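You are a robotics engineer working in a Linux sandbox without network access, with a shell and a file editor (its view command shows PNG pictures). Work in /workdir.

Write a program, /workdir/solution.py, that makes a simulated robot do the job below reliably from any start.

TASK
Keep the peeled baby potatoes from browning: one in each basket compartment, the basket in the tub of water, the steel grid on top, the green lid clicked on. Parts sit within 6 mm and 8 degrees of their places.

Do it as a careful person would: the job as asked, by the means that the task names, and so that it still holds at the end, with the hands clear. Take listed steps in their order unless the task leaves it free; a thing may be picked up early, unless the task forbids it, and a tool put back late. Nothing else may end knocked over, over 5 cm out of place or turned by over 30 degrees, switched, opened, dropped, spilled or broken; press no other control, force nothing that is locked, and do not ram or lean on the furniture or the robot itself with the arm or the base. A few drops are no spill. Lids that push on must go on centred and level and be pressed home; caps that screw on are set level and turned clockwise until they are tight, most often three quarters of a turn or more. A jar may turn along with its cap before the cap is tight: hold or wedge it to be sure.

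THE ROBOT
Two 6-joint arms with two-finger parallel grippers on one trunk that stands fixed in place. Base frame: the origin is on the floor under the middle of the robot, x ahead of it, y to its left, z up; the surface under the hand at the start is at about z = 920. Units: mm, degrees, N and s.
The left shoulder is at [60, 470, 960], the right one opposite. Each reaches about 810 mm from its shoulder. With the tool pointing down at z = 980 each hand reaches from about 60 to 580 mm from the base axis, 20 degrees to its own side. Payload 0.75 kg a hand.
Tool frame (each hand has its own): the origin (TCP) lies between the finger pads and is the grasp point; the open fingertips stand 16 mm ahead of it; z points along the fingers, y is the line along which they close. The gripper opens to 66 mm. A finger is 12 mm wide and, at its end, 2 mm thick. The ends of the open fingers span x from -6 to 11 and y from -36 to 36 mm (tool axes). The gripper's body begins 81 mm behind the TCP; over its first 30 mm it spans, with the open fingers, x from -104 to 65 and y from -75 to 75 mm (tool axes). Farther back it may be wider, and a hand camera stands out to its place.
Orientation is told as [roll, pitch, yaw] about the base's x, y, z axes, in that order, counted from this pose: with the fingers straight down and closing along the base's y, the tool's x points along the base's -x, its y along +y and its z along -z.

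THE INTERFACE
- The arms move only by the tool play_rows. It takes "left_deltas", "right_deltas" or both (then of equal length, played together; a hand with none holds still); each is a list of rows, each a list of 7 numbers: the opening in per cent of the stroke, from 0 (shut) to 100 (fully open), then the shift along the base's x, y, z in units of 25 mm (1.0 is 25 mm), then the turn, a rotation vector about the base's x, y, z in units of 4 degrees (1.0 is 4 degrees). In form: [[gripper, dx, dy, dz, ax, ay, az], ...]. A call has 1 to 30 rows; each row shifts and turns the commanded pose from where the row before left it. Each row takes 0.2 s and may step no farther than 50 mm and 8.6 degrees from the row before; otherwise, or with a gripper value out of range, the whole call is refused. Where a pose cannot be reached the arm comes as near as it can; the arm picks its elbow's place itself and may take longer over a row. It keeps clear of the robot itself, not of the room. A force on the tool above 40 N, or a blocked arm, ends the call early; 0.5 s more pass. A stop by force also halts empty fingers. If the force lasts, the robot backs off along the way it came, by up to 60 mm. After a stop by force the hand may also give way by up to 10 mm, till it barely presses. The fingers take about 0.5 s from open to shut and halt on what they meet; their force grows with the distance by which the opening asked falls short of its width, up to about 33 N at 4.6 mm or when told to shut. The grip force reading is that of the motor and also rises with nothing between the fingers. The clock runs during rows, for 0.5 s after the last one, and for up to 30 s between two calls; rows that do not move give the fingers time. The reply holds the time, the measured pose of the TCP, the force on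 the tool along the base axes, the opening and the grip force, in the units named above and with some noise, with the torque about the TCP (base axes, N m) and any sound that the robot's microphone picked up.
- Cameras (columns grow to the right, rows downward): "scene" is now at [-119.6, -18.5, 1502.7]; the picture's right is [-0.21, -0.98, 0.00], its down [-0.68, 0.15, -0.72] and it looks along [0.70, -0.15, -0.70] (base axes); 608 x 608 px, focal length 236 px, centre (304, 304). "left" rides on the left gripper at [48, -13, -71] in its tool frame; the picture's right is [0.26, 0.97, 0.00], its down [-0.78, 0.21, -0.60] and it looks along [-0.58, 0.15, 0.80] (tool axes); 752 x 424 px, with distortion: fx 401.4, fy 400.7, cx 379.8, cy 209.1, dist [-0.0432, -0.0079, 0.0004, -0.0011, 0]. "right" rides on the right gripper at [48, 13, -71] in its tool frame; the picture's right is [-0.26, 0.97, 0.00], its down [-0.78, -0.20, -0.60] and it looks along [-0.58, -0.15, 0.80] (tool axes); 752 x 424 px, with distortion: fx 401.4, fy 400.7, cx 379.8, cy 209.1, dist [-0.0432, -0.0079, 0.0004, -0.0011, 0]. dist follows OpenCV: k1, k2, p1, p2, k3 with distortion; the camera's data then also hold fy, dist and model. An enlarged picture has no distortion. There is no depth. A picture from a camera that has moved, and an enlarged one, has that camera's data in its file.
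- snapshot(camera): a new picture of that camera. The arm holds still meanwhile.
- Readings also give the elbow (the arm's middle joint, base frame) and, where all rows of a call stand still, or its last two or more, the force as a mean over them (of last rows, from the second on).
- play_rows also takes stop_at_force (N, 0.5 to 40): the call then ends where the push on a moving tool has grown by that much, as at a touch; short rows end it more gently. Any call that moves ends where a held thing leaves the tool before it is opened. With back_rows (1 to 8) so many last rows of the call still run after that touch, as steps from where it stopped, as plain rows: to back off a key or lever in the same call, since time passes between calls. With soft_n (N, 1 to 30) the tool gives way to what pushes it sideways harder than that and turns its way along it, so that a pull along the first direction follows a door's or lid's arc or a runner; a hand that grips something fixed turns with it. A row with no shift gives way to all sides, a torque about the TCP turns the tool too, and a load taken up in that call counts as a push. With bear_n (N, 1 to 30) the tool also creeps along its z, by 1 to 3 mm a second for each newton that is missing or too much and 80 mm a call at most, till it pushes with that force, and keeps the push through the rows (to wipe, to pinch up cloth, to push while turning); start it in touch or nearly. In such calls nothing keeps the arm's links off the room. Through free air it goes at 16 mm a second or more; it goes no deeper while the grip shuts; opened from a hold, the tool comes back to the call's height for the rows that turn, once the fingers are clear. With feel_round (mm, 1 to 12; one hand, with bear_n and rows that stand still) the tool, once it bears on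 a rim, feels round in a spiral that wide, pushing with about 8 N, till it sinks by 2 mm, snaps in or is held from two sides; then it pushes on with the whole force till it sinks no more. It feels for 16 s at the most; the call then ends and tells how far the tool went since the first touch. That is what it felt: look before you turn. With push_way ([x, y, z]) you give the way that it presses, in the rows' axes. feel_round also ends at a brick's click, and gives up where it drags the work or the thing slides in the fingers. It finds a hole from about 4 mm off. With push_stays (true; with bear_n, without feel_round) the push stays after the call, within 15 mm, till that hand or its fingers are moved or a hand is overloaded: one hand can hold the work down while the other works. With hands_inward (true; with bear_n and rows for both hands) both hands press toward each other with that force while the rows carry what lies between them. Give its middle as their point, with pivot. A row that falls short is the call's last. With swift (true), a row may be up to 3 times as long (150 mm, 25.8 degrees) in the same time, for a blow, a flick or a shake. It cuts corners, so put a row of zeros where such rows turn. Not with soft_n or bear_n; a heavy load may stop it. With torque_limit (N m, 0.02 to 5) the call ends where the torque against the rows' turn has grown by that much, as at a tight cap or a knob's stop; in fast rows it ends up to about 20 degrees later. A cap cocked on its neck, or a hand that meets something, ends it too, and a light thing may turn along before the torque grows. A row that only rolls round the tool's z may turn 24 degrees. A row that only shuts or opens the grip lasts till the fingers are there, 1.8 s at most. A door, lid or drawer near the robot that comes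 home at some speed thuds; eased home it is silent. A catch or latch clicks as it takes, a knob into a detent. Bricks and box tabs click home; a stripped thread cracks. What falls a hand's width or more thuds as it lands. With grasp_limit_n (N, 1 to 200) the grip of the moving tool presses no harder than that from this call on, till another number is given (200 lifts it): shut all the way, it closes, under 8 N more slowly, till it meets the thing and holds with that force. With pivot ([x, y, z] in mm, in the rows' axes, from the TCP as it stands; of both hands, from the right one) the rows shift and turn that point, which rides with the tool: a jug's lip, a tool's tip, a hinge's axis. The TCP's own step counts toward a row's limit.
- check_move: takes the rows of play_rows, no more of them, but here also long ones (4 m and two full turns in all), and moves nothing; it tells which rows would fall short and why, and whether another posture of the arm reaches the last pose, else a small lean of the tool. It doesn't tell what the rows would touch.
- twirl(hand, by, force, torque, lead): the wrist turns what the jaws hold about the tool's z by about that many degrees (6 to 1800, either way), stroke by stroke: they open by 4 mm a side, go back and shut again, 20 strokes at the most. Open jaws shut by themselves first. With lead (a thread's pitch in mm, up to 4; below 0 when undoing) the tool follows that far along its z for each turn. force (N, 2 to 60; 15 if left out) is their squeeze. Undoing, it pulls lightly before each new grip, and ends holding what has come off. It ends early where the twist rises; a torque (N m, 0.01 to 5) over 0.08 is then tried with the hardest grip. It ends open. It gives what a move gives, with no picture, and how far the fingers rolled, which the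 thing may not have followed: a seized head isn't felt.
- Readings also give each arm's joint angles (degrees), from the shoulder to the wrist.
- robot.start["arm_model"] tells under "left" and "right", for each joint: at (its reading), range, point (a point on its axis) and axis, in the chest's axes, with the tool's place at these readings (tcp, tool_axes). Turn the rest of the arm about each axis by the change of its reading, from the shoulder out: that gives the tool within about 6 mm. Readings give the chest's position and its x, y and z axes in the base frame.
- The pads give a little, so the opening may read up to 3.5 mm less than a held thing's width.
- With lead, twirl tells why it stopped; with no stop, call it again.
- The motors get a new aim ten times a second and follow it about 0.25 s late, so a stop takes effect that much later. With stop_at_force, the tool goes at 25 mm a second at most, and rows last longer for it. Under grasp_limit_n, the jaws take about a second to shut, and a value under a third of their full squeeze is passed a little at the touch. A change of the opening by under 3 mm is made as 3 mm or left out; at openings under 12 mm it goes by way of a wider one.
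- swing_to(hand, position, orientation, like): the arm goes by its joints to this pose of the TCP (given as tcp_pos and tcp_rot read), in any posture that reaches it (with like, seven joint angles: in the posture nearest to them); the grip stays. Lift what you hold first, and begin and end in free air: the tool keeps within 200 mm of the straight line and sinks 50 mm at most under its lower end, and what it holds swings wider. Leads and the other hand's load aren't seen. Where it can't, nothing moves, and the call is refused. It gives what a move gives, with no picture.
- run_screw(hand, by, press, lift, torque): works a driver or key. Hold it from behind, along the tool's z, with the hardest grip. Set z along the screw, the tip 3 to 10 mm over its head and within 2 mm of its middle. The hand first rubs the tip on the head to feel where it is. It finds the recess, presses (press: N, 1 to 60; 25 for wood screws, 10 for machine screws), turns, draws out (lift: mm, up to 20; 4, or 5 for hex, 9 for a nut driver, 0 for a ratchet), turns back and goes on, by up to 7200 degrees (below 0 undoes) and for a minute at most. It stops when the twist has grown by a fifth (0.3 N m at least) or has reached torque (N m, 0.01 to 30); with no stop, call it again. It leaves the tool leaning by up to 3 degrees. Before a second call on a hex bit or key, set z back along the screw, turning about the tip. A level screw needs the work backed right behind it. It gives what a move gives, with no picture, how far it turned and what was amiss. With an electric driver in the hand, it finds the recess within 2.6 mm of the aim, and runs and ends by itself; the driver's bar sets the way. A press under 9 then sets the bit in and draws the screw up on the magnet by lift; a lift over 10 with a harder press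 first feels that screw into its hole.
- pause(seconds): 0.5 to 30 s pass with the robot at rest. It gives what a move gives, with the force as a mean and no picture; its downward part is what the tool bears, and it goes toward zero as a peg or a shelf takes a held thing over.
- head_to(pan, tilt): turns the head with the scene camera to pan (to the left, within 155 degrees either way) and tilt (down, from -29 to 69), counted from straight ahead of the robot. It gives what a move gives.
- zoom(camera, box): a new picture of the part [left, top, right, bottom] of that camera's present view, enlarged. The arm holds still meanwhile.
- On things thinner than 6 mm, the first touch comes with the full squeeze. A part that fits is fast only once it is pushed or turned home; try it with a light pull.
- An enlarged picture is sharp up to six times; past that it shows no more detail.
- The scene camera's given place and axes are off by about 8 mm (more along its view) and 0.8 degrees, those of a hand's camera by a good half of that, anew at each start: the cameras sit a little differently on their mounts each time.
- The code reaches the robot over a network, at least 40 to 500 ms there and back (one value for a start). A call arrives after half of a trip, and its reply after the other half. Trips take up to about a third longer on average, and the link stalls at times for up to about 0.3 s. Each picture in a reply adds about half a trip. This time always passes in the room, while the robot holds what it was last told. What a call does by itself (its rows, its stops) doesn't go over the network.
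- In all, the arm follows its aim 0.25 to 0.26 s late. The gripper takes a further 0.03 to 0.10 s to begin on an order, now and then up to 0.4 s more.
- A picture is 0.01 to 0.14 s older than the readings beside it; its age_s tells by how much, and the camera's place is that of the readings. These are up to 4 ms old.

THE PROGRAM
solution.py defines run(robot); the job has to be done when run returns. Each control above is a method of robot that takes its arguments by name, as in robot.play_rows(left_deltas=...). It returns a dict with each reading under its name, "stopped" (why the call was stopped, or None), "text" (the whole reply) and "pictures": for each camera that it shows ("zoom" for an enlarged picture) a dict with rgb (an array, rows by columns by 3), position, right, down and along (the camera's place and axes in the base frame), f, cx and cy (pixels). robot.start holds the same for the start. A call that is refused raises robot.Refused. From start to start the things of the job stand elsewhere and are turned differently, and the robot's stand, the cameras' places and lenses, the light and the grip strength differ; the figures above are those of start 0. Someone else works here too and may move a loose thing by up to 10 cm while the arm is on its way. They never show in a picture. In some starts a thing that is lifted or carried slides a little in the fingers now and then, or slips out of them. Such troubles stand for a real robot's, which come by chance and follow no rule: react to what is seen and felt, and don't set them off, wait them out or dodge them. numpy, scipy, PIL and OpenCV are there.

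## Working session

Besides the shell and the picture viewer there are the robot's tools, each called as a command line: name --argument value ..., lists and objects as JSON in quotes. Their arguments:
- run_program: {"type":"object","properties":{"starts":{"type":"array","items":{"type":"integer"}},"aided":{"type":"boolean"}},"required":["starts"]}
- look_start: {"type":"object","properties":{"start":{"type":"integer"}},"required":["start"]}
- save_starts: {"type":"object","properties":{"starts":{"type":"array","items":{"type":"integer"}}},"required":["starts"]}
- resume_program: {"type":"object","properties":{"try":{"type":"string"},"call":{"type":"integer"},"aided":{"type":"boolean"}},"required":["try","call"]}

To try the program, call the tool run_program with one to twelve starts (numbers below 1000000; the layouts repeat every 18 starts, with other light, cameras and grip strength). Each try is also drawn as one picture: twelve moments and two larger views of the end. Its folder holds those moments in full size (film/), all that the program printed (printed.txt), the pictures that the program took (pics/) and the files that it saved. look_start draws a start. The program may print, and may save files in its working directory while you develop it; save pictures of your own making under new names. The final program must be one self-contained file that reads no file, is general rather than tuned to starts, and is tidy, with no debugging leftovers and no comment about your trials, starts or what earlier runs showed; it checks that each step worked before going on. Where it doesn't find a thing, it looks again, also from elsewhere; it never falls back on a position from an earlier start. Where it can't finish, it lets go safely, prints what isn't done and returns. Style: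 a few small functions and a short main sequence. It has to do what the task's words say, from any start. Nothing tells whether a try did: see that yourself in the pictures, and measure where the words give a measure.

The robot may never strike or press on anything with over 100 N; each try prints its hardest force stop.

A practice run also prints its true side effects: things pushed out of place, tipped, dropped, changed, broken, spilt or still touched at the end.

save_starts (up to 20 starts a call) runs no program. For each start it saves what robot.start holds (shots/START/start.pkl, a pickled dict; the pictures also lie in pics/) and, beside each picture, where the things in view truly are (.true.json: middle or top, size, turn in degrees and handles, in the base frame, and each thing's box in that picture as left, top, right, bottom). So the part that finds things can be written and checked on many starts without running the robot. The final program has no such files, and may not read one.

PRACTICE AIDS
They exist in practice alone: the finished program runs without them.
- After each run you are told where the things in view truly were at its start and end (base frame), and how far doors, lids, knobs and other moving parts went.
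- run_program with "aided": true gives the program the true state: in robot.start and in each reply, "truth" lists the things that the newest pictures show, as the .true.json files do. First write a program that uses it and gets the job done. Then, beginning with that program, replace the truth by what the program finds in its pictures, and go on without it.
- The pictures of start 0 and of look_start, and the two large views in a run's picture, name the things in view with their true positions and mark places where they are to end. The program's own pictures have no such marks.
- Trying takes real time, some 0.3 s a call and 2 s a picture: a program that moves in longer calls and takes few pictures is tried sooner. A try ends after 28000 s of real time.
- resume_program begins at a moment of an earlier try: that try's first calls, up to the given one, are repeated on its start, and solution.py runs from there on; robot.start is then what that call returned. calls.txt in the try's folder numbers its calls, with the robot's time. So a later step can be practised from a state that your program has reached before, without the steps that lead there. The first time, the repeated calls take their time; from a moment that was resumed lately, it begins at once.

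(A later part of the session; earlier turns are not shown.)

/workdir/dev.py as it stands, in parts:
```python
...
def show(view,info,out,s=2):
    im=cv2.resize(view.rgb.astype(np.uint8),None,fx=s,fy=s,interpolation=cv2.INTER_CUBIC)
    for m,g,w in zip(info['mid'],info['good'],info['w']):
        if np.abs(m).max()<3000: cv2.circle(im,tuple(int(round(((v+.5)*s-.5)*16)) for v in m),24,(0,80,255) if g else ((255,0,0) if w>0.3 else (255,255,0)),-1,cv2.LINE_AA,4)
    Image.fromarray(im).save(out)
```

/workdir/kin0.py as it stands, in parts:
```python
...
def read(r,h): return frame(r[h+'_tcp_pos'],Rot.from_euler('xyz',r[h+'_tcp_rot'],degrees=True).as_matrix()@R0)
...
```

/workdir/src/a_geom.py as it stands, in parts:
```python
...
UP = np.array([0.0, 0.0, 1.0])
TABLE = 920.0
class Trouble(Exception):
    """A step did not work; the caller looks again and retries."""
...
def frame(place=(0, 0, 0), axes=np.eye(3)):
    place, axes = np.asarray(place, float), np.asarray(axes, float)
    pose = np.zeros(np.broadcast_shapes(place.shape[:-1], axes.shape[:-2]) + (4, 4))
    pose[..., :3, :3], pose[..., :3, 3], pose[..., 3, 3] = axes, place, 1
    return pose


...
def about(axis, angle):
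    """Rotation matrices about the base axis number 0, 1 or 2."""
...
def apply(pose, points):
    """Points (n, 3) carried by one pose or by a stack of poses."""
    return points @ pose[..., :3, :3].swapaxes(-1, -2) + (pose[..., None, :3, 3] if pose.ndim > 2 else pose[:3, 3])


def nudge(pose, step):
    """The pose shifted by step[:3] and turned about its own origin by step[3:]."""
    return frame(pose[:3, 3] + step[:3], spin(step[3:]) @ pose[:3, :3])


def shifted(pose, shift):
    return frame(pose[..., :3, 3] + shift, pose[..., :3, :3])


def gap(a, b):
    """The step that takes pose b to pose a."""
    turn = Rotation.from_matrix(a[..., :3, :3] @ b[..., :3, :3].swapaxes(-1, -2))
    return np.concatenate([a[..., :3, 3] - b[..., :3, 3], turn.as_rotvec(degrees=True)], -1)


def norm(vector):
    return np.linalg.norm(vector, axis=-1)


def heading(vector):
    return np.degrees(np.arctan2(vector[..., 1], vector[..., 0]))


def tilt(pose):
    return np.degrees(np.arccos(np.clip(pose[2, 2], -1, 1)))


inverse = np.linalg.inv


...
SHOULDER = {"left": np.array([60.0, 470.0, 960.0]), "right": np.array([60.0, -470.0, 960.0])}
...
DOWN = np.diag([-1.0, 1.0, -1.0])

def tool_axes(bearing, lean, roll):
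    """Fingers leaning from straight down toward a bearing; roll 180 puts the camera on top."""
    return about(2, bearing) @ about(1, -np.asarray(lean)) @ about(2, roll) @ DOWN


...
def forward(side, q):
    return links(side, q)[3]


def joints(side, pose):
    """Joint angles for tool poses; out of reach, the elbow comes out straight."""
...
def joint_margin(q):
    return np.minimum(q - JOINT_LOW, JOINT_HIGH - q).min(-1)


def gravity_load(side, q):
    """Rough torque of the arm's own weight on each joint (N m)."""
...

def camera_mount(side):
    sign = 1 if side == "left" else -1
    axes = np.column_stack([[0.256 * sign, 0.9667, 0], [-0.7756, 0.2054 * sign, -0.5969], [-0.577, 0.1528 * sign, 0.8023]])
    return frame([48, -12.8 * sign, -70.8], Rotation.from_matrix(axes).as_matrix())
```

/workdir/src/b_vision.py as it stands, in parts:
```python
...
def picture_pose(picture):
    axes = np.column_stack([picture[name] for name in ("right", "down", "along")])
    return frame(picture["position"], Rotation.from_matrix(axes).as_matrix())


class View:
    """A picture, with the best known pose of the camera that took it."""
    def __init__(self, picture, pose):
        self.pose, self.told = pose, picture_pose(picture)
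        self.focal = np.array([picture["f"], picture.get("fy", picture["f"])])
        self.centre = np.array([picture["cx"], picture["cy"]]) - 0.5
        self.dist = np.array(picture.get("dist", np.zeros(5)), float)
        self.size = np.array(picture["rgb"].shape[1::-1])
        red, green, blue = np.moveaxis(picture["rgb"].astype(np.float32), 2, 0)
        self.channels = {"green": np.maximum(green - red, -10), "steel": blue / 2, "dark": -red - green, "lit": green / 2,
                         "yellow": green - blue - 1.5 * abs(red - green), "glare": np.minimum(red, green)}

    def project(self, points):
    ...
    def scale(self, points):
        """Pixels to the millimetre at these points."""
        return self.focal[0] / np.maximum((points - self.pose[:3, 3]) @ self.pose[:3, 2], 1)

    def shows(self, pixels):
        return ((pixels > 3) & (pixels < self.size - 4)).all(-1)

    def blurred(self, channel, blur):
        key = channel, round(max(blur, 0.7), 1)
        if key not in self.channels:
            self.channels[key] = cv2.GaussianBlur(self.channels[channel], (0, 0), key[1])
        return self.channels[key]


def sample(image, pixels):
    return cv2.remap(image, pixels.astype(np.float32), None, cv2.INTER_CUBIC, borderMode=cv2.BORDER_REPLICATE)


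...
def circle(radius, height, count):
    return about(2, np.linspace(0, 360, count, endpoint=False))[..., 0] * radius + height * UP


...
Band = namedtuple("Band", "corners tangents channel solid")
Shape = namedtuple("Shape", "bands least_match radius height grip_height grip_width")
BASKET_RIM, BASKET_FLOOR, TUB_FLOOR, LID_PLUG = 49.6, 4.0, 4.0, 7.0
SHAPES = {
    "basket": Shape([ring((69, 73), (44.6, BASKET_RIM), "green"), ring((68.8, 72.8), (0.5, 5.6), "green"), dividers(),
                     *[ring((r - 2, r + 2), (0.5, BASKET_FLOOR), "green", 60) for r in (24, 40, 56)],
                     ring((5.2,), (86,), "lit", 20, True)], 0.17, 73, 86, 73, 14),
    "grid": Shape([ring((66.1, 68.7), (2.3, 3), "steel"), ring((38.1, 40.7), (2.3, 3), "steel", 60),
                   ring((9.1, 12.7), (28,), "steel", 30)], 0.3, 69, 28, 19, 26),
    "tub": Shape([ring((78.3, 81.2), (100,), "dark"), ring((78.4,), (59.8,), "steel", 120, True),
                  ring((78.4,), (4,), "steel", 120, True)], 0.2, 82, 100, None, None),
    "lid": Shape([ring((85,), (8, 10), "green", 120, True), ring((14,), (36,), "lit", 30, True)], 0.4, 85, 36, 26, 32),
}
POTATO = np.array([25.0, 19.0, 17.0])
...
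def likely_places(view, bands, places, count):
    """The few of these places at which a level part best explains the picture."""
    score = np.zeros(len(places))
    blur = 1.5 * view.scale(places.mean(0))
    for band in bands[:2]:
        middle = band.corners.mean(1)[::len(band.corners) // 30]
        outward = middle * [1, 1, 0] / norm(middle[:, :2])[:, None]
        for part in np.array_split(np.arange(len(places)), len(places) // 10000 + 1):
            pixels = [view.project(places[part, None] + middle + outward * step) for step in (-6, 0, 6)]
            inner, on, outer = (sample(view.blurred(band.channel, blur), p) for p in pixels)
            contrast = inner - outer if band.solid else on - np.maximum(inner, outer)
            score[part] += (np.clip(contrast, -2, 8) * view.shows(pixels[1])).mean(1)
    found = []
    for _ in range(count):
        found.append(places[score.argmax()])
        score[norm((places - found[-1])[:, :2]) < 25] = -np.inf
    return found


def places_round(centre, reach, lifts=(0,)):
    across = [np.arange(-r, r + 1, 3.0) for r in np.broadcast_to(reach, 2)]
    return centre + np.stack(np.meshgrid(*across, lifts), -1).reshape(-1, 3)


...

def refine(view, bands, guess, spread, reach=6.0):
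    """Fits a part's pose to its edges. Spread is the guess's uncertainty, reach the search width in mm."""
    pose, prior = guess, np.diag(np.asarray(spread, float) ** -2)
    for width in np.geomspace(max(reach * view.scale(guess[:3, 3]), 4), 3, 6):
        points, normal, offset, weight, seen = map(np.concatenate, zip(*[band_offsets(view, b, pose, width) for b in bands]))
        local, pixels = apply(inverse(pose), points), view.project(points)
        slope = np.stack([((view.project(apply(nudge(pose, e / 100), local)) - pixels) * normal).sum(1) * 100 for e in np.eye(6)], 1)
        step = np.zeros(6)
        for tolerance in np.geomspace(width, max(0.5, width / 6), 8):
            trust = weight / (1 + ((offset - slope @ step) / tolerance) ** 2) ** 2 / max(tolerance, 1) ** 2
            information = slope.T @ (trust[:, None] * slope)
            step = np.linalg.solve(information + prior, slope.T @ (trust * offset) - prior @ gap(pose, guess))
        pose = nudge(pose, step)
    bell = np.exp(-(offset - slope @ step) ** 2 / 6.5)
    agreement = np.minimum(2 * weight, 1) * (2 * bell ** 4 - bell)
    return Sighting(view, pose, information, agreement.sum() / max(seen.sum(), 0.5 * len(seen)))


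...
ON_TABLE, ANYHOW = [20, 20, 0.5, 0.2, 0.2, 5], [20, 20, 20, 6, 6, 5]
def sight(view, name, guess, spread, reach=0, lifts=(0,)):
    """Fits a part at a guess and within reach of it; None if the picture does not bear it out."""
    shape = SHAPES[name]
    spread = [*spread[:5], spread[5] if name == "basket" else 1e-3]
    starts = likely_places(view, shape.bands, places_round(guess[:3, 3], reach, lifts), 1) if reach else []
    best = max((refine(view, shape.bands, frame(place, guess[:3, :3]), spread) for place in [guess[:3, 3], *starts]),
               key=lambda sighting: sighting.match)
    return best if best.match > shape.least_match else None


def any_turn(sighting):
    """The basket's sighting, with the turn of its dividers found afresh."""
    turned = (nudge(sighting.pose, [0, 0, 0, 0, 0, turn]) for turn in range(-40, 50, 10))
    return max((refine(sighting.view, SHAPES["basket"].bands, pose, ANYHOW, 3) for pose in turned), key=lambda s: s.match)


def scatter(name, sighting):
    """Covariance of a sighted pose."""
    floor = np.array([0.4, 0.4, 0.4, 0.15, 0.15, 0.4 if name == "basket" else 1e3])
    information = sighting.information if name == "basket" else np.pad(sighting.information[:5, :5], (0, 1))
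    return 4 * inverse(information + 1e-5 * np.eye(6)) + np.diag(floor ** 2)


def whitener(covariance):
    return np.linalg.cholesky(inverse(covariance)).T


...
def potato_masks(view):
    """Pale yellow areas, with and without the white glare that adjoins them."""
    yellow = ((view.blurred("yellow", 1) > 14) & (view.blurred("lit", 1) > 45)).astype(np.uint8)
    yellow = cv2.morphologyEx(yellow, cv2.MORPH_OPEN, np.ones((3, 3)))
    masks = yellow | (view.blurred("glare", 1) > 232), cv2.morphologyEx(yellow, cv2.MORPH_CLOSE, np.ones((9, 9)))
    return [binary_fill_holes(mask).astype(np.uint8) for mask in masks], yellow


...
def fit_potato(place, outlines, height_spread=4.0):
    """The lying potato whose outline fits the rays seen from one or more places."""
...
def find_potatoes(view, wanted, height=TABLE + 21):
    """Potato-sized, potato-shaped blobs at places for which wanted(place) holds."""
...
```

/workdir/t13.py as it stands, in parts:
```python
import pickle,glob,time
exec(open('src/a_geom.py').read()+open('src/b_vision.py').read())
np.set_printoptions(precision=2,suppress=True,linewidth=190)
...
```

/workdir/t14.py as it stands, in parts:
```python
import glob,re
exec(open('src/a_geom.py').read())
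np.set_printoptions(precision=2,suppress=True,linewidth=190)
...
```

```bash
cd /workdir; python3 - <<'EOF'
s=open('src/b_vision.py').read()
s=s.replace('''        self.size = np.array(picture["rgb"].shape[1::-1])
''','''        self.clear = np.pad(np.ones(np.subtract(picture["rgb"].shape[:2], 8), np.uint8), 4)
''')
s=s.replace('''    def shows(self, pixels):
        return ((pixels > 3) & (pixels < self.size - 4)).all(-1)
''','''    def hide(self, corners):
        """Marks the part of the picture that a convex body covers."""
        corners = corners[(corners - self.pose[:3, 3]) @ self.pose[:3, 2] > 12]
        if len(corners) > 2:
            cv2.fillConvexPoly(self.clear, cv2.convexHull(self.project(corners).clip(-4e3, 4e3).astype(np.int32)), 0)

    def shows(self, pixels):
        x, y = np.moveaxis(np.clip(pixels, 0, np.subtract(self.clear.shape[::-1], 1)).astype(int), -1, 0)
        return self.clear[y, x] > 0
''')
s=s.replace("max(seen.sum(), 0.5 * len(seen))","max(seen.sum(), 0.35 * len(seen))")
open('src/b_vision.py','w').write(s)
s=open('src/a_geom.py').read()
s=s[:s.index("def camera_mount")]
s=s.replace('''def tool_axes(bearing, lean, roll):
    """Fingers leaning from straight down toward a bearing; roll 180 puts the camera on top."""
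    return about(2, bearing) @ about(1, -np.asarray(lean)) @ about(2, roll) @ DOWN''','''def tool_axes(bearing, lean, roll=0.0, sideways=0.0):
    """Fingers leaning from straight down toward a bearing; roll 180 puts the camera on top."""
    return about(2, bearing) @ about(1, -np.asarray(lean)) @ about(0, sideways) @ about(2, roll) @ DOWN''')
s+='''def hand_pieces(opening):
    """Convex pieces of the hand as points in the tool frame: fingers, rail, camera, bracket, housing, wrist."""
    def box(xs, ys, zs):
        return combinations(*(np.linspace(a, b, 2 + int((b - a) / 40)) for a, b in (xs, ys, zs)))

    finger = np.array([[x, opening / 2 + y, 16 - back] for back in (0, 6, 12, 18, 24, 31, 39, 48, 58, 70, 83)
                       for x in (-5.5 - 0.13 * back, 5.5 + 0.22 * back) for y in (0.1 * back, 2 + 0.44 * min(back, 55))])
    return [finger, finger * [1, -1, 1], box((-36, 36), (-75, 75), (-111, -81)), box((40, 65), (-26, 26), (-104, -76)),
            box((-80, -36), (-24, 24), (-160, -118)), box((-114, -72), (-24, 24), (-135, -93)),
            box((-36, 36), (-42, 42), (-230, -111))]
'''
s=s.replace("inverse = np.linalg.inv\n",'''def combinations(*ranges):
    return np.stack(np.meshgrid(*ranges, indexing="ij"), -1).reshape(-1, len(ranges)).astype(float)


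inverse = np.linalg.inv
''')
open('src/a_geom.py','w').write(s)
EOF
cat > src/c_arm.py <<'EOF'


# ---------------------------------------------------------------- one arm

ROW_UNITS = np.array([25, 25, 25, 4, 4, 4])
FULL_OPENING = 66.0
# Joint offsets, joint give under load, camera mount, shift of the shoulder.
ERROR_SPREAD = np.r_[[2.5] * 6, 1e-3, 0.15, 0.3, 1, 1, 1, [5] * 3, [0.5] * 3, 12, 12]


class Arm:
    """An arm, with a model of how its true pose differs from its readings."""

    def __init__(self, robot, side):
        self.robot, self.side = robot, side
        self.errors, self.opening, self.heard = np.zeros(len(ERROR_SPREAD)), FULL_OPENING, ""
        self.mount = inverse(self.note(robot.start)) @ picture_pose(robot.start["pictures"][side])
        self.aim = self.q

    def note(self, reply):
        turn = Rotation.from_euler("xyz", reply[self.side + "_tcp_rot"], degrees=True).as_matrix()
        told = frame(reply[self.side + "_tcp_pos"], turn @ DOWN)
        self.q, self.width = joints(self.side, told), reply[self.side + "_width"]
        return told

    def joint_errors(self, q, errors):
        return errors[:6] + errors[6:12] * gravity_load(self.side, q)

    def pose_at(self, q, errors=None):
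        errors = self.errors if errors is None else errors
        return shifted(forward(self.side, q + self.joint_errors(q, errors)), [*errors[18:], 0])

    def joints_for(self, pose):
        q = joints(self.side, shifted(pose, [*-self.errors[18:], 0]))
        return q - self.joint_errors(q - self.joint_errors(q, self.errors), self.errors)

    def camera_pose(self, told, errors=None):
        errors = self.errors if errors is None else errors
        return self.pose_at(joints(self.side, told @ inverse(self.mount)), errors) @ nudge(self.mount, errors[12:18])

    @property
    def pose(self):
        return self.pose_at(self.q)

    def play(self, aims, rest=0, **options):
        """Moves the aim through these joint angles, a row or more for each."""
        poses = forward(self.side, np.array([self.aim, *aims]))
        steps = []
        for step in gap(poses[1:], poses[:-1]):
            count = 1 + int(max(norm(step[:3]) / 40, norm(step[3:]) / 8))
            steps += [step / count] * count
        rows = [[100 * self.opening / FULL_OPENING, *map(float, step / ROW_UNITS)] for step in steps + [np.zeros(6)] * rest]
        for first in range(0, len(rows), 30):
            reply = self.robot.play_rows(**{self.side + "_deltas": rows[first:first + 30]}, **options)
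            self.note(reply)
            self.heard += reply["text"]
            if reply["stopped"]:
                self.aim = self.q
                raise Trouble(f"the {self.side} arm stopped: {reply['stopped']}")
        self.aim = aims[-1]

    def grip(self, opening, **options):
        self.opening = float(np.clip(opening, 0, FULL_OPENING))
        self.play([self.aim], 2, **options)

    def follow(self, path):
        """Runs through joint angles in one go, keeping the lead that the aim has over the arm."""
        self.play(list(path + np.clip(self.aim - self.q, -3, 3)), 2)

    def steer(self, goal, last_goal=None, rows=1):
        """One step toward a goal that also makes up for most of the present miss."""
        q = self.joints_for(goal)
        last = q if last_goal is None else self.joints_for(last_goal)
        aim = q + np.clip(self.aim - last + 0.7 * (last - self.q), -7, 7)
        self.play(list(np.linspace(self.aim, aim, rows + 1)[1:]), 1)

    def settle(self, goal, tolerance=1.0):
        for _ in range(8):
            miss = gap(goal, self.pose)
            if max(norm(miss[:3]), 1.2 * norm(miss[3:])) < tolerance:
                break
            self.steer(goal)

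    def glide(self, goal, stride=12.0):
        """A straight line in short corrected steps."""
        start = last = self.pose
        way = gap(goal, start)
        count = 1 + int(max(norm(way[:3]), 2.5 * norm(way[3:])) / stride)
        for k in range(1, count + 1):
            point = nudge(start, way * k / count)
            self.steer(point, last, 1 + int(stride / 15))
            last = point
            if norm(gap(point, self.pose)[:3]) > 12 + stride / 2:
                raise Trouble(f"the {self.side} hand met something")
EOF
cat > src/d_cell.py <<'EOF'


# ---------------------------------------------------------------- the workplace as seen

TILES = [(np.array([440.0, y, TABLE]), 330) for y in (200, -300)]
PARKED = {side: frame([300, 1.1 * SHOULDER[side][1], TABLE + 240], DOWN) for side in SHOULDER}


class Cell:
    """The robot's arms and cameras, and where the parts were last seen."""

    def __init__(self, robot):
        self.robot = robot
        self.arms = {side: Arm(robot, side) for side in SHOULDER}
        self.scene_picture, self.scene_error = robot.start["pictures"]["scene"], np.eye(4)
        self.parts, self.potatoes, self.rejected = {}, [], []

    def view(self, picture, pose):
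        view = View(picture, pose)
        for arm in self.arms.values():
            for piece in hand_pieces(arm.width):
                view.hide(apply(arm.pose, piece))
        return view

    def zoom(self, point, reach):
        """The scene camera's enlarged picture of the place round a point."""
        pose = self.scene_error @ picture_pose(self.scene_picture)
        scene = View(self.scene_picture, pose)
        size, half = np.array(scene.clear.shape[::-1]), min(reach * scene.scale(point), 200)
        middle = np.clip(scene.project(point), half + 1, size - half - 1)
        picture = self.robot.zoom(camera="scene", box=np.r_[middle - half, middle + half].tolist())["pictures"]["zoom"]
        return self.view(picture, self.scene_error @ picture_pose(picture))

    def snapshot(self, arm):
        picture = self.robot.snapshot(camera=arm.side)["pictures"][arm.side]
        return self.view(picture, arm.camera_pose(picture_pose(picture)))

    def place_of(self, name):
        return self.parts[name][:3, 3]


def upright(pose, height):
    return frame([*pose[:2, 3], height], about(2, heading(pose[:, 0])))


def search_table(cell, name, tiles, heights=(TABLE,)):
    """Looks over the whole table for a part, then closely at the likeliest places."""
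    places = np.concatenate([places_round(np.array([450, -80, z]), (260, 620)) for z in heights])
    for other, pose in cell.parts.items():
        places = places[(other == name) | (norm(places[:, :2] - pose[:2, 3]) > 110) | (places[:, 2] > TABLE + 30)]
    ranked = [found for view in tiles
              for found in likely_places(view, SHAPES[name].bands, places[view.shows(view.project(places))], 3)]
    for _, place in sorted(ranked, key=lambda found: -found[0])[:4]:
        sighting = sight(cell.zoom(place + 40 * UP, 125), name, frame(place), ANYHOW, 24, (-15, 0, 15))
        if sighting:
            return any_turn(sighting) if name == "basket" else sighting
    raise Trouble(f"the {name} is not to be seen")


def level_scene_camera(cell, sightings):
    """Corrects the scene camera's height and tilt so that the parts stand level on the table."""
    eye = frame(cell.scene_picture["position"])

    def correction(x):
        return nudge(eye, np.r_[0, 0, x, 0]) @ inverse(eye)

    def misfit(x):
        poses = {name: correction(x) @ sighting.pose for name, sighting in sightings.items()}
        return np.concatenate([whitener(scatter(name, sightings[name])[2:5, 2:5])
                               @ [pose[2, 3] - TABLE, *np.degrees([-pose[1, 2], pose[0, 2]])]
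                               for name, pose in poses.items()] + [x / [10, 1, 1]])

    change = correction(least_squares(misfit, np.zeros(3), loss="soft_l1").x)
    cell.scene_error = change @ cell.scene_error
    for name, sighting in sightings.items():
        sighting.view.pose = change @ sighting.view.pose
        cell.parts[name] = refine(sighting.view, SHAPES[name].bands, upright(change @ sighting.pose, TABLE), ON_TABLE).pose


def survey(cell):
    tiles, sightings = [cell.zoom(*tile) for tile in TILES], {}
    for name in ("grid", "basket", "lid", "tub"):
        sightings[name] = search_table(cell, name, tiles)
        cell.parts[name] = sightings[name].pose
    level_scene_camera(cell, sightings)


def look_again(cell, name):
    """Brings a part's pose up to date with the scene camera."""
    guess = cell.parts[name]
    view = cell.zoom(guess[:3, 3] + 40 * UP, 125)
    sighting = sight(view, name, guess, ANYHOW, 30)
    if not sighting:
        park(cell)
        sighting = search_table(cell, name, [cell.zoom(*tile) for tile in TILES])
    pose = sighting.pose
    if name == "tub" or tilt(pose) < 1 and abs(pose[2, 3] - TABLE) < 4:
        pose = refine(sighting.view, SHAPES[name].bands, upright(pose, TABLE), ON_TABLE).pose
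    cell.parts[name] = pose
    return norm(pose[:3, 3] - guess[:3, 3])


# ---------------------------------------------------------------- keeping clear

def obstacles(cell, leave_out=()):
    """Upright tubes (x, y, inner radius, outer radius, top) round everything that is known."""
    tubes = []
    for name, pose in cell.parts.items():
        if name not in leave_out:
            tubes += [(*pose[:2, 3], inner, outer, pose[2, 3] + top) for inner, outer, top in SHAPES[name].tubes]
    return tubes + [(*potato.pose[:2, 3], -99, 24, potato.pose[2, 3] + 18) for potato in cell.potatoes]


def clearance(points, tubes, far_side, floor=TABLE + 5):
    """Least distance of points (..., n, 3) from the tubes, the table and whatever stands beyond far_side."""
    x, y, z = np.moveaxis(points, -1, 0)
    least = np.minimum(z - floor, np.maximum(np.asarray(far_side)[..., None] - x, z - TABLE - 160))
    for cx, cy, inner, outer, top in tubes:
        r = np.hypot(x - cx, y - cy)
        least = np.minimum(least, np.maximum(np.maximum(r - outer, inner - r), z - top))
    return least.min(-1)


def hand_points(opening):
    return np.concatenate(hand_pieces(opening))


def swing(cell, arm, goal, load=np.zeros((0, 3))):
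    """By the joints to a pose in free air, rising on the way as far as the things below require."""
    start, end = arm.q, arm.joints_for(goal)
    count = 3 + int(max(abs((end - start) / [4, 3, 4, 7, 6, 7]).max(), norm(goal[:3, 3] - arm.pose[:3, 3]) / 20))
    share = (1 - np.cos(np.linspace(0, np.pi, count + 1)))[:, None] / 4 + np.linspace(0, 0.5, count + 1)[:, None]
    arch = np.sqrt(np.sin(np.pi * share).clip(0)) * [0, -1, 0, 0, 0, 0]
    paths = start + (end - start) * share + np.arange(0, 26, 2)[:, None, None] * arch
    points = apply(arm.pose_at(paths), np.r_[hand_points(arm.opening), load])
    tubes = [(x, y, -99, outer, top) for x, y, _, outer, top in obstacles(cell)]
    room = clearance(points, tubes, cell.far_side)
    wanted = np.minimum(30, np.minimum(room[0, 0] + 150 * share[:, 0], room[0, -1] + 150 * (1 - share[:, 0])) - 1)
    arm.follow(paths[np.minimum(room - wanted, 0).min(1).argmax(), 1:])


def park(cell, *arms):
    for arm in arms or cell.arms.values():
        if norm(gap(PARKED[arm.side], arm.pose)[:3]) > 50:
            swing(cell, arm, PARKED[arm.side])


# ---------------------------------------------------------------- calibrating the arms

def viewpoint(arm, point, distance, turn, lean, roll):
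    """A reachable pose, high above the table, from which the hand's camera looks at a point."""
    bearing = heading(point - SHOULDER[arm.side]) + turn
    for more_lean, farther in combinations(range(0, 50, 5), (0, 40)):
        axes = tool_axes(bearing, lean + more_lean, roll)
        camera = frame(axes=axes) @ arm.mount
        pose = frame(point - (distance + farther) * camera[:3, 2] - camera[:3, 3], axes)
        if joint_margin(arm.joints_for(pose)) > 2 and apply(pose, hand_points(FULL_OPENING))[:, 2].min() > TABLE + 135:
            return pose
    return None


TOURS = {"left": [("basket", 280, 0, 5, -90), ("basket", 280, 0, 0, 0), ("basket", 280, 0, 10, 90),
                  ("basket", 280, -20, 25, 180), ("grid", 280, -20, 45, 180), ("grid", 300, 0, 20, 110)],
         "right": [("lid", 300, 0, 5, -90), ("lid", 280, 0, 0, 0), ("lid", 300, 0, 10, 90),
                   ("lid", 280, 20, 25, 180), ("tub", 300, 20, 45, 180), ("grid", 320, -20, 55, 180)]}


def fit_errors(cell, arm, sightings):
    weighted = [(cell.parts[name], sighting, whitener(scatter(name, sighting))) for name, sighting in sightings]

    def misfit(errors):
        return np.concatenate([weight @ gap(seen.view.pose @ inverse(arm.camera_pose(seen.view.told, errors)) @ pose, seen.pose)
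                               for pose, seen, weight in weighted] + [errors / ERROR_SPREAD])

    result = least_squares(misfit, arm.errors, loss="cauchy", f_scale=3, x_scale=ERROR_SPREAD)
    arm.errors = result.x
    return int(np.sum(norm(result.fun[:-len(ERROR_SPREAD)].reshape(-1, 6)) < 4))


def calibrate(cell, arm):
    """Looks at the parts from several sides to learn where the hand and its camera truly are."""
    for _ in range(3):
        sightings, agreeing, arm.errors = [], 0, 0 * arm.errors
        for target, *angles in TOURS[arm.side]:
            pose = viewpoint(arm, cell.place_of(target) + SHAPES[target].height / 2 * UP, *angles)
            if pose is None:
                continue
            swing(cell, arm, pose)
            view = cell.snapshot(arm)
            for name, guess in cell.parts.items():
                rim = apply(guess, SHAPES[name].bands[0].corners.mean(1))
                if view.shows(view.project(rim)).mean() > 0.55 and norm(guess[:3, 3] - view.pose[:3, 3]) < 450:
                    sightings += [(name, seen) for seen in [sight(view, name, guess, ANYHOW, 60, (-20, 0, 20))] if seen]
            agreeing = fit_errors(cell, arm, sightings)
        park(cell, arm)
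        moves = [look_again(cell, name) for name in sorted({name for name, _ in sightings})]
        if agreeing >= 5 and max(moves) < 2:
            return
    raise Trouble(f"the {arm.side} arm could not be calibrated")
EOF
python3 - <<'EOF'
s=open('/workdir/src/b_vision.py').read()
s=s.replace('"bands least_match radius height grip_height grip_width"','"bands least_match height tubes grip_height grip_width"')
s=s.replace("0.17, 73, 86, 73, 14)","0.17, 86, [(-99, 73, 50), (-99, 7, 86)], 74, 14)").replace("0.3, 69, 28, 19, 26)","0.3, 28, [(-99, 69, 3), (-99, 13, 28)], 19, 26)").replace("0.2, 82, 100, None, None)","0.2, 100, [(78, 82, 100)], None, None)").replace("0.4, 85, 36, 26, 32)","0.4, 36, [(-99, 85, 11), (-99, 16, 36)], 25, 32)")
s=s.replace('''        found.append(places[score.argmax()])
        score[norm((places - found[-1])[:, :2]) < 25] = -np.inf''','''        found.append((score.max(), places[score.argmax()]))
        score[norm((places - found[-1][1])[:, :2]) < 25] = -np.inf''')
s=s.replace('''    starts = likely_places(view, shape.bands, places_round(guess[:3, 3], reach, lifts), 1) if reach else []
    best = max((refine(view, shape.bands, frame(place, guess[:3, :3]), spread) for place in [guess[:3, 3], *starts]),
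               key=lambda sighting: sighting.match)''','''    starts = [guess[:3, 3]]
    if reach:
        starts.append(likely_places(view, shape.bands, places_round(guess[:3, 3], reach, lifts), 1)[0][1])
    best = max((refine(view, shape.bands, frame(place, guess[:3, :3]), spread) for place in starts), key=lambda s: s.match)''')
s=s.replace('''    spread = [*spread[:5], spread[5] if name == "basket" else 1e-3]
''','')
s=s.replace('''    pose, prior = guess, np.diag(np.asarray(spread, float) ** -2)
''','''    pose, prior = guess, np.diag(np.asarray(spread, float) ** -2)
    if all(band.channel != "lit" or band.solid for band in bands):
        prior[5, 5] = 1e6
''')
open('/workdir/src/b_vision.py','w').write(s)
EOF
```

```text
(no output)
```

```bash
cd /workdir; python3 - <<'EOF'
import re
s=open('src/b_vision.py').read()
s=s.replace("def refine(view, bands, guess, spread, reach=6.0):","def refine(view, name, guess, spread, reach=6.0):")
s=s.replace('''    pose, prior = guess, np.diag(np.asarray(spread, float) ** -2)
    if all(band.channel != "lit" or band.solid for band in bands):
        prior[5, 5] = 1e6
''','''    pose, bands = guess, SHAPES[name].bands
    prior = np.diag(np.array([*spread[:5], spread[5] if name == "basket" else 1e-3], float) ** -2)
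''')
s=s.replace("refine(view, shape.bands,","refine(view, name,").replace('refine(sighting.view, SHAPES["basket"].bands,','refine(sighting.view, "basket",')
open('src/b_vision.py','w').write(s)
s=open('src/d_cell.py').read()
s=s.replace("refine(sighting.view, SHAPES[name].bands,","refine(sighting.view, name,")
s=s.replace('''    return tubes + [(*potato.pose[:2, 3], -99, 24, potato.pose[2, 3] + 18) for potato in cell.potatoes]''',
'''    return tubes + [(*(potato.pose[:2, 3] + end * potato.pose[:2, 0]), -99, 18, potato.pose[2, 3] + 18)
                    for potato in cell.potatoes for end in (-7, 7) if all(potato is not thing for thing in leave_out)]''')
s=s.replace("        if name not in leave_out:\n            tubes","        if all(name is not thing for thing in leave_out):\n            tubes")
s=s.replace('''def obstacles(cell, leave_out=()):''','''def obstacles(cell, but=None):''').replace("all(name is not thing for thing in leave_out)","name != but").replace("all(potato is not thing for thing in leave_out)","potato is not but")
s=s.replace("    room = clearance(points, tubes, cell.far_side)\n","    room = clearance(points, tubes, max(cell.place_of(\"tub\")[0], min(goal[0, 3], arm.pose[0, 3]) - 80) + 170)\n")
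open('src/d_cell.py','w').write(s)
EOF
cat > src/e_plan.py <<'EOF'


# ---------------------------------------------------------------- choosing grips and ways

HOVER, TIP_GRIP = 65.0, 8.0
Plan = namedtuple("Plan", "cost arm grip opening end")
NO_PLAN = Plan(np.inf, None, None, None, None)


def backed(pose, distance):
    return shifted(pose, -distance * pose[..., :3, 2])


def pose_costs(arm, poses, opening, tubes, floor=TABLE + 5):
    """The cost of each run of poses (run, step, 4, 4): infinite out of reach or in collision, high near either."""
    q = arm.joints_for(poses)
    margin = joint_margin(q).min(1)
    good = (margin > 0) & (abs(np.diff(q, axis=1)).max((1, 2), initial=0) < 60)
    room = clearance(apply(poses[good], hand_points(opening)), tubes, poses[good][..., 0, 3] + 85, floor).min(1)
    costs = np.full(len(poses), np.inf)
    costs[good] = np.where(room > 0, np.maximum(7 - room, 0) ** 2 / 10, np.inf)
    return costs + np.maximum(12 - margin, 0) ** 2 / 40 + np.maximum(50 - q[..., 2].min(1), 0) ** 2 / 200


def approach(poses):
    return np.stack([backed(poses, distance) for distance in (HOVER, 35, 15, 0)], 1)


def carry_way(cell, thing, start, end):
    """Poses that take a thing from start to end, level and just high enough to pass what lies between."""
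    radius, below = (SHAPES[thing].tubes[0][1], 0) if isinstance(thing, str) else (26, 18)
    way = gap(end, frame(start[:3, 3], about(2, heading(start[:, 0]))))
    share = np.linspace(0, 1, 2 + int(norm(way[:2]) / 25))
    places = start[:3, 3] + share[:, None] * way[:3]
    needed = np.full(len(share), min(start[2, 3], end[2, 3]) + 25)
    needed[[0, -1]] = start[2, 3] + 25, end[2, 3] + 25
    for x, y, _, outer, top in obstacles(cell, thing):
        needed = np.maximum(needed, (top + below + 14) * (norm(places[:, :2] - [x, y]) < outer + radius + 20))
    places[:, 2] = (needed - 2 * abs(share - share[:, None]) * norm(way[:2])).max(1)
    return frame(places, about(2, heading(start[:, 0]) + share * way[5]))


def part_grips(name):
    """Tool poses, in the part's frame, that take it by its post, hub or knob, with their costs."""
    bearing, lean = combinations(range(0, 360, 10), range(-55, 56, 5)).T
    axes = tool_axes(bearing, lean)
    return [(backed(frame(SHAPES[name].grip_height * UP, axes), TIP_GRIP - 2), SHAPES[name].grip_width + 30, (lean / 30) ** 2)]


def potato_grips():
    """Tool poses, in the potato's frame, that take it across its waist, with their costs."""
    askew, flip, lean, sideways = combinations(range(-30, 31, 10), (0, 180), range(-45, 46, 5), range(-12, 13, 6)).T
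    grips = backed(frame(axes=tool_axes(askew + flip, lean, 0, sideways)), TIP_GRIP)
    costs = (askew / 18) ** 2 + (lean / 30) ** 2 + (sideways / 9) ** 2
    return [(grips, 62, costs), (grips, 52, costs + 1)]


def plan_move(cell, arm, thing, start, place=None, turns=range(-60, 61, 15)):
    """The best grip on a thing at start and, given a place to put it down, the best turn on the way there."""
    best, tubes, is_part = NO_PLAN, obstacles(cell, thing), isinstance(thing, str)
    for grips, opening, costs in part_grips(thing) if is_part else potato_grips():
        costs = costs + pose_costs(arm, approach(start @ grips), opening, tubes)
        if place is None:
            best = min(best, Plan(costs.min(), arm, grips[costs.argmin()], opening, None), key=lambda plan: plan.cost)
            continue
        kept = np.argsort(costs)[:min(np.isfinite(costs).sum(), 200)]
        for turn in turns if len(kept) else ():
            end = frame(place, about(2, heading(start[:, 0]) + turn))
            way = np.concatenate([[start], carry_way(cell, thing, start, end), [shifted(end, 5 * UP)]])
            total = costs[kept] + pose_costs(arm, way @ grips[kept, None], opening - 16, tubes) + (turn / 50) ** 2
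            best = min(best, Plan(total.min(), arm, grips[kept[total.argmin()]], opening, end), key=lambda plan: plan.cost)
    return best


def compartment_middle(basket, k):
    return apply(basket, about(2, 45 + 90 * k)[:, 0] * 41.3)


def plan_drop(cell, arm, held, free):
    """The tool pose, in the basket's frame, that brings a held potato lowest into a free compartment."""
    basket = cell.parts["basket"]
    k, radius, bearing, lean, sideways = combinations(free, (38, 41, 44), range(0, 360, 15), range(-40, 41, 8), (-10, 0, 10)).T
    axes = tool_axes(bearing, lean, 0, sideways)
    grips = frame(about(2, 45 + 90 * k)[..., 0] * radius[:, None] - axes @ held[:3, 3], axes)
    slope = np.degrees(np.arccos((axes @ held[:3, 2])[:, 2]))
    kept = (joint_margin(arm.joints_for(basket @ shifted(grips, 90 * UP))) > 0) & (slope < 40)
    grips, quarter, costs = grips[kept], about(2, 90 * k[kept]), ((slope / 25) ** 2 + (sideways / 20) ** 2)[kept]
    points = apply(grips, np.r_[hand_points(2 * POTATO[1] + 7), apply(held, circle(1, 0, 12) * POTATO)]) @ quarter
    x, y, z = np.moveaxis(points, -1, 0)

    def lowest(margin):
        r = np.hypot(x, y)
        wall = (r < 73 + margin) & ((np.minimum(x, y) < 1.5 + margin) | (r > 69 - margin))
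        return (np.where(r < 7 + margin, 86, np.where(wall, BASKET_RIM, BASKET_FLOOR)) + 2 - z).max(-1, initial=25)

    height = lowest(2)
    grips = shifted(grips, height[:, None] * UP)
    way = basket @ np.stack([shifted(grips, (90 - height[:, None]) * UP), grips], 1)
    costs = costs + height / 5 + lowest(4) / 15 + pose_costs(arm, way, 45, obstacles(cell, "basket")) + np.where(height > 48, np.inf, 0)
    return Plan(costs.min(), arm, grips[costs.argmin()], None, None) if len(costs) else NO_PLAN


def resting_places(cell, thing):
    """Free, even places on the table or the board, the best for both arms first."""
    radius = SHAPES[thing].tubes[0][1] if isinstance(thing, str) else 40
    tub = cell.place_of("tub")
    places = tub + combinations(range(-85, 70, 5), range(60, 300, 10), (0,))
    view = cell.zoom(places.mean(0), 230)

    def pale(radii, height):
        points = places[:, None] + np.concatenate([circle(r, height, 24) for r in radii])
        return sample(view.blurred("steel", 2), view.project(points)) > 42

    on_board, on_table = pale((10, 23), BOARD).all(1), ~pale((0, radius / 2, radius + 5), 0).any(1)
    places = (places + BOARD * on_board[:, None] * UP)[on_table | on_board & isinstance(thing, str)]
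    for x, y, _, outer, top in obstacles(cell, thing):
        places = places[(norm(places[:, :2] - [x, y]) > outer + radius + 10) | (places[:, 2] > top + 2)]
    stretch = np.maximum(*(norm(places - shoulder) for shoulder in SHOULDER.values()))
    chosen = []
    for place in places[np.argsort(stretch)]:
        if len(chosen) < 5 and all(norm(place - other) > 25 for other in chosen):
            chosen.append(place)
    return chosen


BOARD = 8.0
EOF
cat > src/f_job.py <<'EOF'


# ---------------------------------------------------------------- potatoes

def filled_compartments(cell, view):
    """The compartments in which a potato shows."""
    basket = cell.parts["basket"]
    spots = combinations(range(6, 62, 2), range(6, 62, 2), (32,))
    spots, yellow = spots[norm(spots[:, :2]) < 64], potato_masks(view)[0][0]
    pixels = view.project(np.stack([apply(basket @ frame(axes=about(2, 90 * k)), spots) for k in range(4)]))
    shares = sample(yellow, pixels).mean(1)
    return [k for k in range(4) if shares[k] > 0.12]


def loose_potatoes(cell, views):
    """The potatoes outside the basket that these views show."""
    def wanted(place):
        return (-170 < place[0] - cell.place_of("tub")[0] < 240 and -650 < place[1] < 520
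                and norm((place - cell.place_of("basket"))[:2]) > 85 and norm((place - cell.place_of("tub"))[:2]) > 85
                and all(norm(place - other) > 35 for other in cell.rejected))

    found = []
    for potato in sorted((p for view in views for p in find_potatoes(view, wanted)), key=lambda p: -p.match):
        if all(norm(potato.pose[:3, 3] - other.pose[:3, 3]) > 28 for other in found):
            found.append(potato)
    return found


def potato_near(view, place, reach):
    found = find_potatoes(view, lambda seen: norm(seen - place) < reach, place[2])
    return min(found, key=lambda potato: norm(potato.pose[:3, 3] - place), default=None)


def close_on(arm, width, force):
    """Shuts the fingers and makes sure that they hold something of about this width."""
    arm.grip(0, grasp_limit_n=force)
    if not 0.7 * width < arm.width < 1.25 * width + 2:
        raise Trouble(f"the {arm.side} hand closed to {arm.width:.0f} mm, not on {width:.0f} mm")


def take_potato(cell, potato, plan):
    """Picks a potato up; gives its pose in the tool frame."""
    arm, place = plan.arm, potato.pose[:3, 3]
    arm.opening = plan.opening
    hover = backed(potato.pose @ plan.grip, HOVER)
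    swing(cell, arm, hover)
    arm.settle(hover, 4)
    close = potato_near(cell.snapshot(arm), place, 15)
    if not close:
        raise Trouble("the potato is not where it was")
    pose = fit_potato(place, potato.outlines + close.outlines)
    pose = frame((pose if pose.match > 0.6 else close).pose[:3, 3], potato.pose[:3, :3])
    arm.glide(pose @ plan.grip)
    arm.settle(pose @ plan.grip, 1.5)
    close_on(arm, 2 * POTATO[1], 15)
    cell.potatoes = [other for other in cell.potatoes if other is not potato]
    return inverse(arm.pose) @ pose


def drop_in_basket(cell, arm, held, free):
    """Carries the held potato to a free compartment and lets it go there."""
    arm.glide(shifted(arm.pose, 40 * UP), 20)
    for _ in range(4):
        plan = plan_drop(cell, arm, held, free)
        if plan.cost == np.inf:
            raise Trouble("no compartment is in reach")
        above = shifted(plan.grip, (90 - (plan.grip @ held)[2, 3]) * UP)
        swing(cell, arm, cell.parts["basket"] @ above, apply(held, np.r_[np.diag(POTATO), -np.diag(POTATO)]))
        arm.settle(cell.parts["basket"] @ above, 3)
        if look_again(cell, "basket") < 8:
            break
    basket = cell.parts["basket"]
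    arm.settle(basket @ above, 1.5)
    arm.glide(basket @ plan.grip, 9)
    arm.settle(basket @ plan.grip, 1.5)
    arm.grip(arm.width + 9)
    arm.glide(basket @ above, 12)


def fill_basket(cell):
    for _ in range(12):
        park(cell)
        look_again(cell, "basket")
        free = sorted({0, 1, 2, 3} - set(filled_compartments(cell, cell.zoom(cell.place_of("basket") + 30 * UP, 110))))
        if not free:
            return
        cell.potatoes = loose_potatoes(cell, [cell.zoom(*tile) for tile in TILES])
        arm = cell.arms["left"]
        plan, potato = min(((plan_move(cell, arm, p, p.pose), p) for p in cell.potatoes), key=lambda pair: pair[0].cost)
        drop_in_basket(cell, arm, take_potato(cell, potato, plan), free)


# ---------------------------------------------------------------- basket, grid and lid

def take_part(cell, name, plan):
    """Grips a part; gives its pose in the tool frame."""
    arm, shape, pose = plan.arm, SHAPES[name], cell.parts[name]
    arm.opening = FULL_OPENING
    hover = backed(pose @ plan.grip, HOVER)
    swing(cell, arm, hover)
    arm.settle(hover, 3)
    seen = sight(cell.snapshot(arm), name, pose, [5, 5, 5, 2, 2, 2], 12)
    handle = shape.grip_height * UP
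    if not seen or norm(apply(seen.pose, handle) - apply(pose, handle)) > 10:
        raise Trouble(f"the {name} is not where it was")
    pose = shifted(pose, apply(seen.pose, handle) - apply(pose, handle))
    arm.opening = plan.opening
    arm.glide(pose @ plan.grip)
    arm.settle(pose @ plan.grip)
    close_on(arm, shape.grip_width, 200)
    held = inverse(arm.pose) @ pose
    return shifted(held, apply(held, handle) * [0, -1, 0])


def see_held(cell, arm, name, held):
    """Where the held part is in the tool frame, as the scene camera sees it."""
    guess = arm.pose @ held
    seen = sight(cell.zoom(guess[:3, 3] + 20 * UP, 115), name, guess, [4, 4, 4, 5, 5, 5], 15, (-10, 0))
    if not seen:
        raise Trouble(f"the {name} is not seen in the hand")
    return inverse(arm.pose) @ seen.pose


def carry(cell, name, plan, held):
    arm = plan.arm
    way = carry_way(cell, name, cell.parts[name], plan.end)
    for pose in way:
        arm.glide(pose @ inverse(held), 30)
    for _ in range(4):
        arm.settle(way[-1] @ inverse(held))
        held = see_held(cell, arm, name, held)
        if norm(gap(arm.pose @ held, way[-1])[:5]) < 1.5:
            break
    return held


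def set_down(cell, name, arm, held, end):
    goal = shifted(end, 2 * UP) @ inverse(held)
    arm.glide(goal, 9)
    arm.settle(goal, 1.5)
    arm.grip(arm.width + 16)
    cell.parts[name] = end
    arm.glide(backed(arm.pose, HOVER), 15)


def move_part(cell, name, plan):
    park(cell, *[arm for arm in cell.arms.values() if arm is not plan.arm])
    held = carry(cell, name, plan, take_part(cell, name, plan))
    set_down(cell, name, plan.arm, held, plan.end)


def cheapest(plans):
    return min(plans, key=lambda plan: plan.cost, default=NO_PLAN)


def plan_delivery(cell, name, place):
    """The next move that brings a part to its place: straight there, or to where the other arm can take over."""
    start, arms = cell.parts[name], list(cell.arms.values())
    direct = cheapest(plan_move(cell, arm, name, start, place) for arm in arms)
    if direct.cost < 9:
        return direct
    options = [direct]
    for rest in resting_places(cell, name)[:3]:
        first = cheapest(plan_move(cell, arm, name, start, rest) for arm in arms)
        second = cheapest(plan_move(cell, arm, name, frame(rest), place) for arm in arms)
        options.append(first._replace(cost=max(first.cost, second.cost) + 4))
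    return cheapest(options)
EOF
cat > src/z_debug.py <<'EOF'


import pickle, time as _time, traceback
np.set_printoptions(precision=1, suppress=True, linewidth=200)
LOG = open("log.txt", "w")
STATE = dict(call=0, truth={}, clock=0)
def log(*a):
    print(f"[{STATE['call']} {STATE['clock']:.0f}s]", *a, file=LOG, flush=True)
class Spy:
    def __init__(s, r): s.r = r; s.start = r.start; s.Refused = r.Refused
    def __getattr__(s, n):
        def f(**k):
            rep = getattr(s.r, n)(**k); STATE['call'] += 1; STATE['clock'] = rep.get('clock', STATE['clock'])
            if rep.get('truth'): STATE['truth'] = rep['truth']
            if rep.get('stopped'): log('STOPPED', rep['stopped'])
            for line in rep['text'].splitlines():
                if any(w in line.lower() for w in ('sound', 'click', 'thud', 'heard')): log('TEXT', line)
            return rep
        return f
def pp(T):
    return f"{T[:3,3]} tilt {tilt(T):.1f} yaw {heading(T[:,0]):.0f}"
def tp(T):
    z = T[:3, 2]; return f"{T[:3,3]} lean {np.degrees(np.arccos(-z[2])):.0f} to {heading(z):.0f} x {heading(T[:,0]):.0f}"
def wrap(name, after, owner=None):
    f = getattr(owner, name) if owner else globals()[name]
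    def g(*a, **k):
        t0 = _time.time(); c0 = STATE['call']
        try: r = f(*a, **k)
        except Trouble as e: log(name, 'TROUBLE', e); raise
        s = after(r, *a, **k)
        if s is not None: log(name, s, f"({STATE['call']-c0} calls {_time.time()-t0:.1f}s)")
        return r
    if owner: setattr(owner, name, g)
    else: globals()[name] = g
def truth(word):
    return [(t['centre'], t.get('tilt')) for t in STATE['truth'] if word in t['name'].split()[-1] and 'centre' in t]
def pl(p): return f"cost {p.cost:.1f} {p.arm.side} {tp(p.grip)} open {p.opening} end {None if p.end is None else pp(p.end)}" if p.arm else 'none'
wrap('sight', lambda r, v, n, g, *a: f"{n} " + (f"match {r.match:.2f} {pp(r.pose)} off {gap(r.pose,g)} sd {np.sqrt(np.diag(scatter(n,r)))[:5]} truth {truth(n)}" if r else 'none'))
wrap('survey', lambda r, c: {n: pp(p) for n, p in c.parts.items()})
wrap('fit_errors', lambda r, c, arm, s: f"{r}/{len(s)}")
wrap('calibrate', lambda r, c, arm: arm.errors)
wrap('settle', lambda r, arm, goal, *a: f"{arm.side} miss {gap(goal,arm.pose)} lead {arm.aim-arm.q}", Arm)
wrap('glide', lambda r, arm, goal, *a: f"{arm.side} {tp(goal)} miss {gap(goal,arm.pose)} w {arm.width}", Arm)
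wrap('grip', lambda r, arm, *a, **k: f"{arm.side} width {arm.width}", Arm)
wrap('swing', lambda r, c, arm, goal, *a: f"{arm.side} {tp(goal)} q {arm.q.round()} miss {gap(goal,arm.pose)}")
wrap('loose_potatoes', lambda r, *a: [f"{p.pose[:3,3]} {heading(p.pose[:,0]):.0f} {p.match:.2f}" for p in r])
wrap('filled_compartments', lambda r, *a: r)
wrap('fit_potato', lambda r, p, o, *a: f"{pp(r.pose)} {r.match:.2f} truth {truth('potato')}" if len(o) > 1 else None)
wrap('take_potato', lambda r, c, p, plan: f"{pl(plan)} held {r[:3,3]}")
wrap('plan_drop', lambda r, *a: pl(r))
wrap('plan_delivery', lambda r, *a: pl(r))
wrap('resting_places', lambda r, *a: r)
wrap('take_part', lambda r, *a: f"held {r[:3,3]}")
wrap('see_held', lambda r, c, arm, n, h: f"change {gap(r,h)}")
EOF
cat > src/z_test.py <<'EOF'
def run(robot):
    cell = Cell(Spy(robot))
    try:
        for arm in cell.arms.values():
            arm.follow(np.linspace(arm.q, arm.joints_for(PARKED[arm.side]), 16)[1:])
        survey(cell)
        for arm in cell.arms.values():
            calibrate(cell, arm)
        fill_basket(cell)
        for _ in range(2):
            tub = cell.place_of("tub") + TUB_FLOOR * UP
            plan = plan_delivery(cell, "basket", tub)
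            move_part(cell, "basket", plan)
            cell.snapshot(plan.arm)
            if norm(plan.end[:3, 3] - tub) < 5: break
            park(cell); look_again(cell, "basket")
        arm = plan.arm
        swing(cell, arm, viewpoint(arm, tub + 60 * UP, 220, 15, 35, 180)); cell.snapshot(arm)
        park(cell); cell.zoom(tub + 50 * UP, 120)
    except Exception:
        log(traceback.format_exc()); print(traceback.format_exc()[-600:])
EOF
cat > build.sh <<'EOF'
#!/bin/bash
cd /workdir; cat src/[a-g]_*.py "$@" > solution.py; python3 -c "import ast;ast.parse(open('solution.py').read())"
EOF
chmod +x build.sh; ./build.sh src/z_debug.py src/z_test.py
```

```text
(no output)
```

run_program --starts '[0]' --aided true

```text
start 0: the program ran to its end; ended at 476 s after 315 calls; force stops 0; side effects: none; picture: runs/007_start0/film.png
truly, at the start (base frame, mm): soaking basket middle [471.0, 162.0, 963.0], turned -87.0 degrees; baby potato middle [316.0, 170.0, 945.0], turned -4.0 degrees; baby potato middle [337.0, 79.0, 945.0], turned -173.0 degrees; baby potato middle [321.0, 20.0, 945.0], turned -178.0 degrees; baby potato middle [277.0, -45.0, 940.0], turned -156.0 degrees; steel sinker grid middle [464.0, -13.0, 934.0], turned -99.0 degrees; soaking tub lid middle [442.0, -502.0, 938.0], turned 83.0 degrees; glass soaking tub middle [395.0, -190.0, 970.0], turned -90.0 degrees; narrow prep board middle [319.0, 58.0, 924.0], turned -88.0 degrees; measuring jug middle [630.0, -50.0, 992.0], turned -90.0 degrees
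truly, at the end (base frame, mm): soaking basket middle [393.0, -189.0, 969.0], turned -86.0 degrees; baby potato middle [369.0, -221.0, 947.0], turned 54.0 degrees; baby potato middle [421.0, -156.0, 947.0], turned 46.0 degrees; baby potato middle [432.0, -210.0, 946.0], turned -39.0 degrees; steel sinker grid middle [464.0, -13.0, 934.0], turned -99.0 degrees; soaking tub lid middle [442.0, -502.0, 938.0], turned 83.0 degrees; glass soaking tub middle [395.0, -190.0, 970.0], turned -90.0 degrees; cloth drawer middle [459.0, -450.0, 781.0], slid to 0.0 (shut 0.0, open 350.0)
truly, parts that move: cloth drawer slides from 0 (shut) to 350 (open) mm: 0 at the start, 0 to 0 on the way, 0 at the end
```

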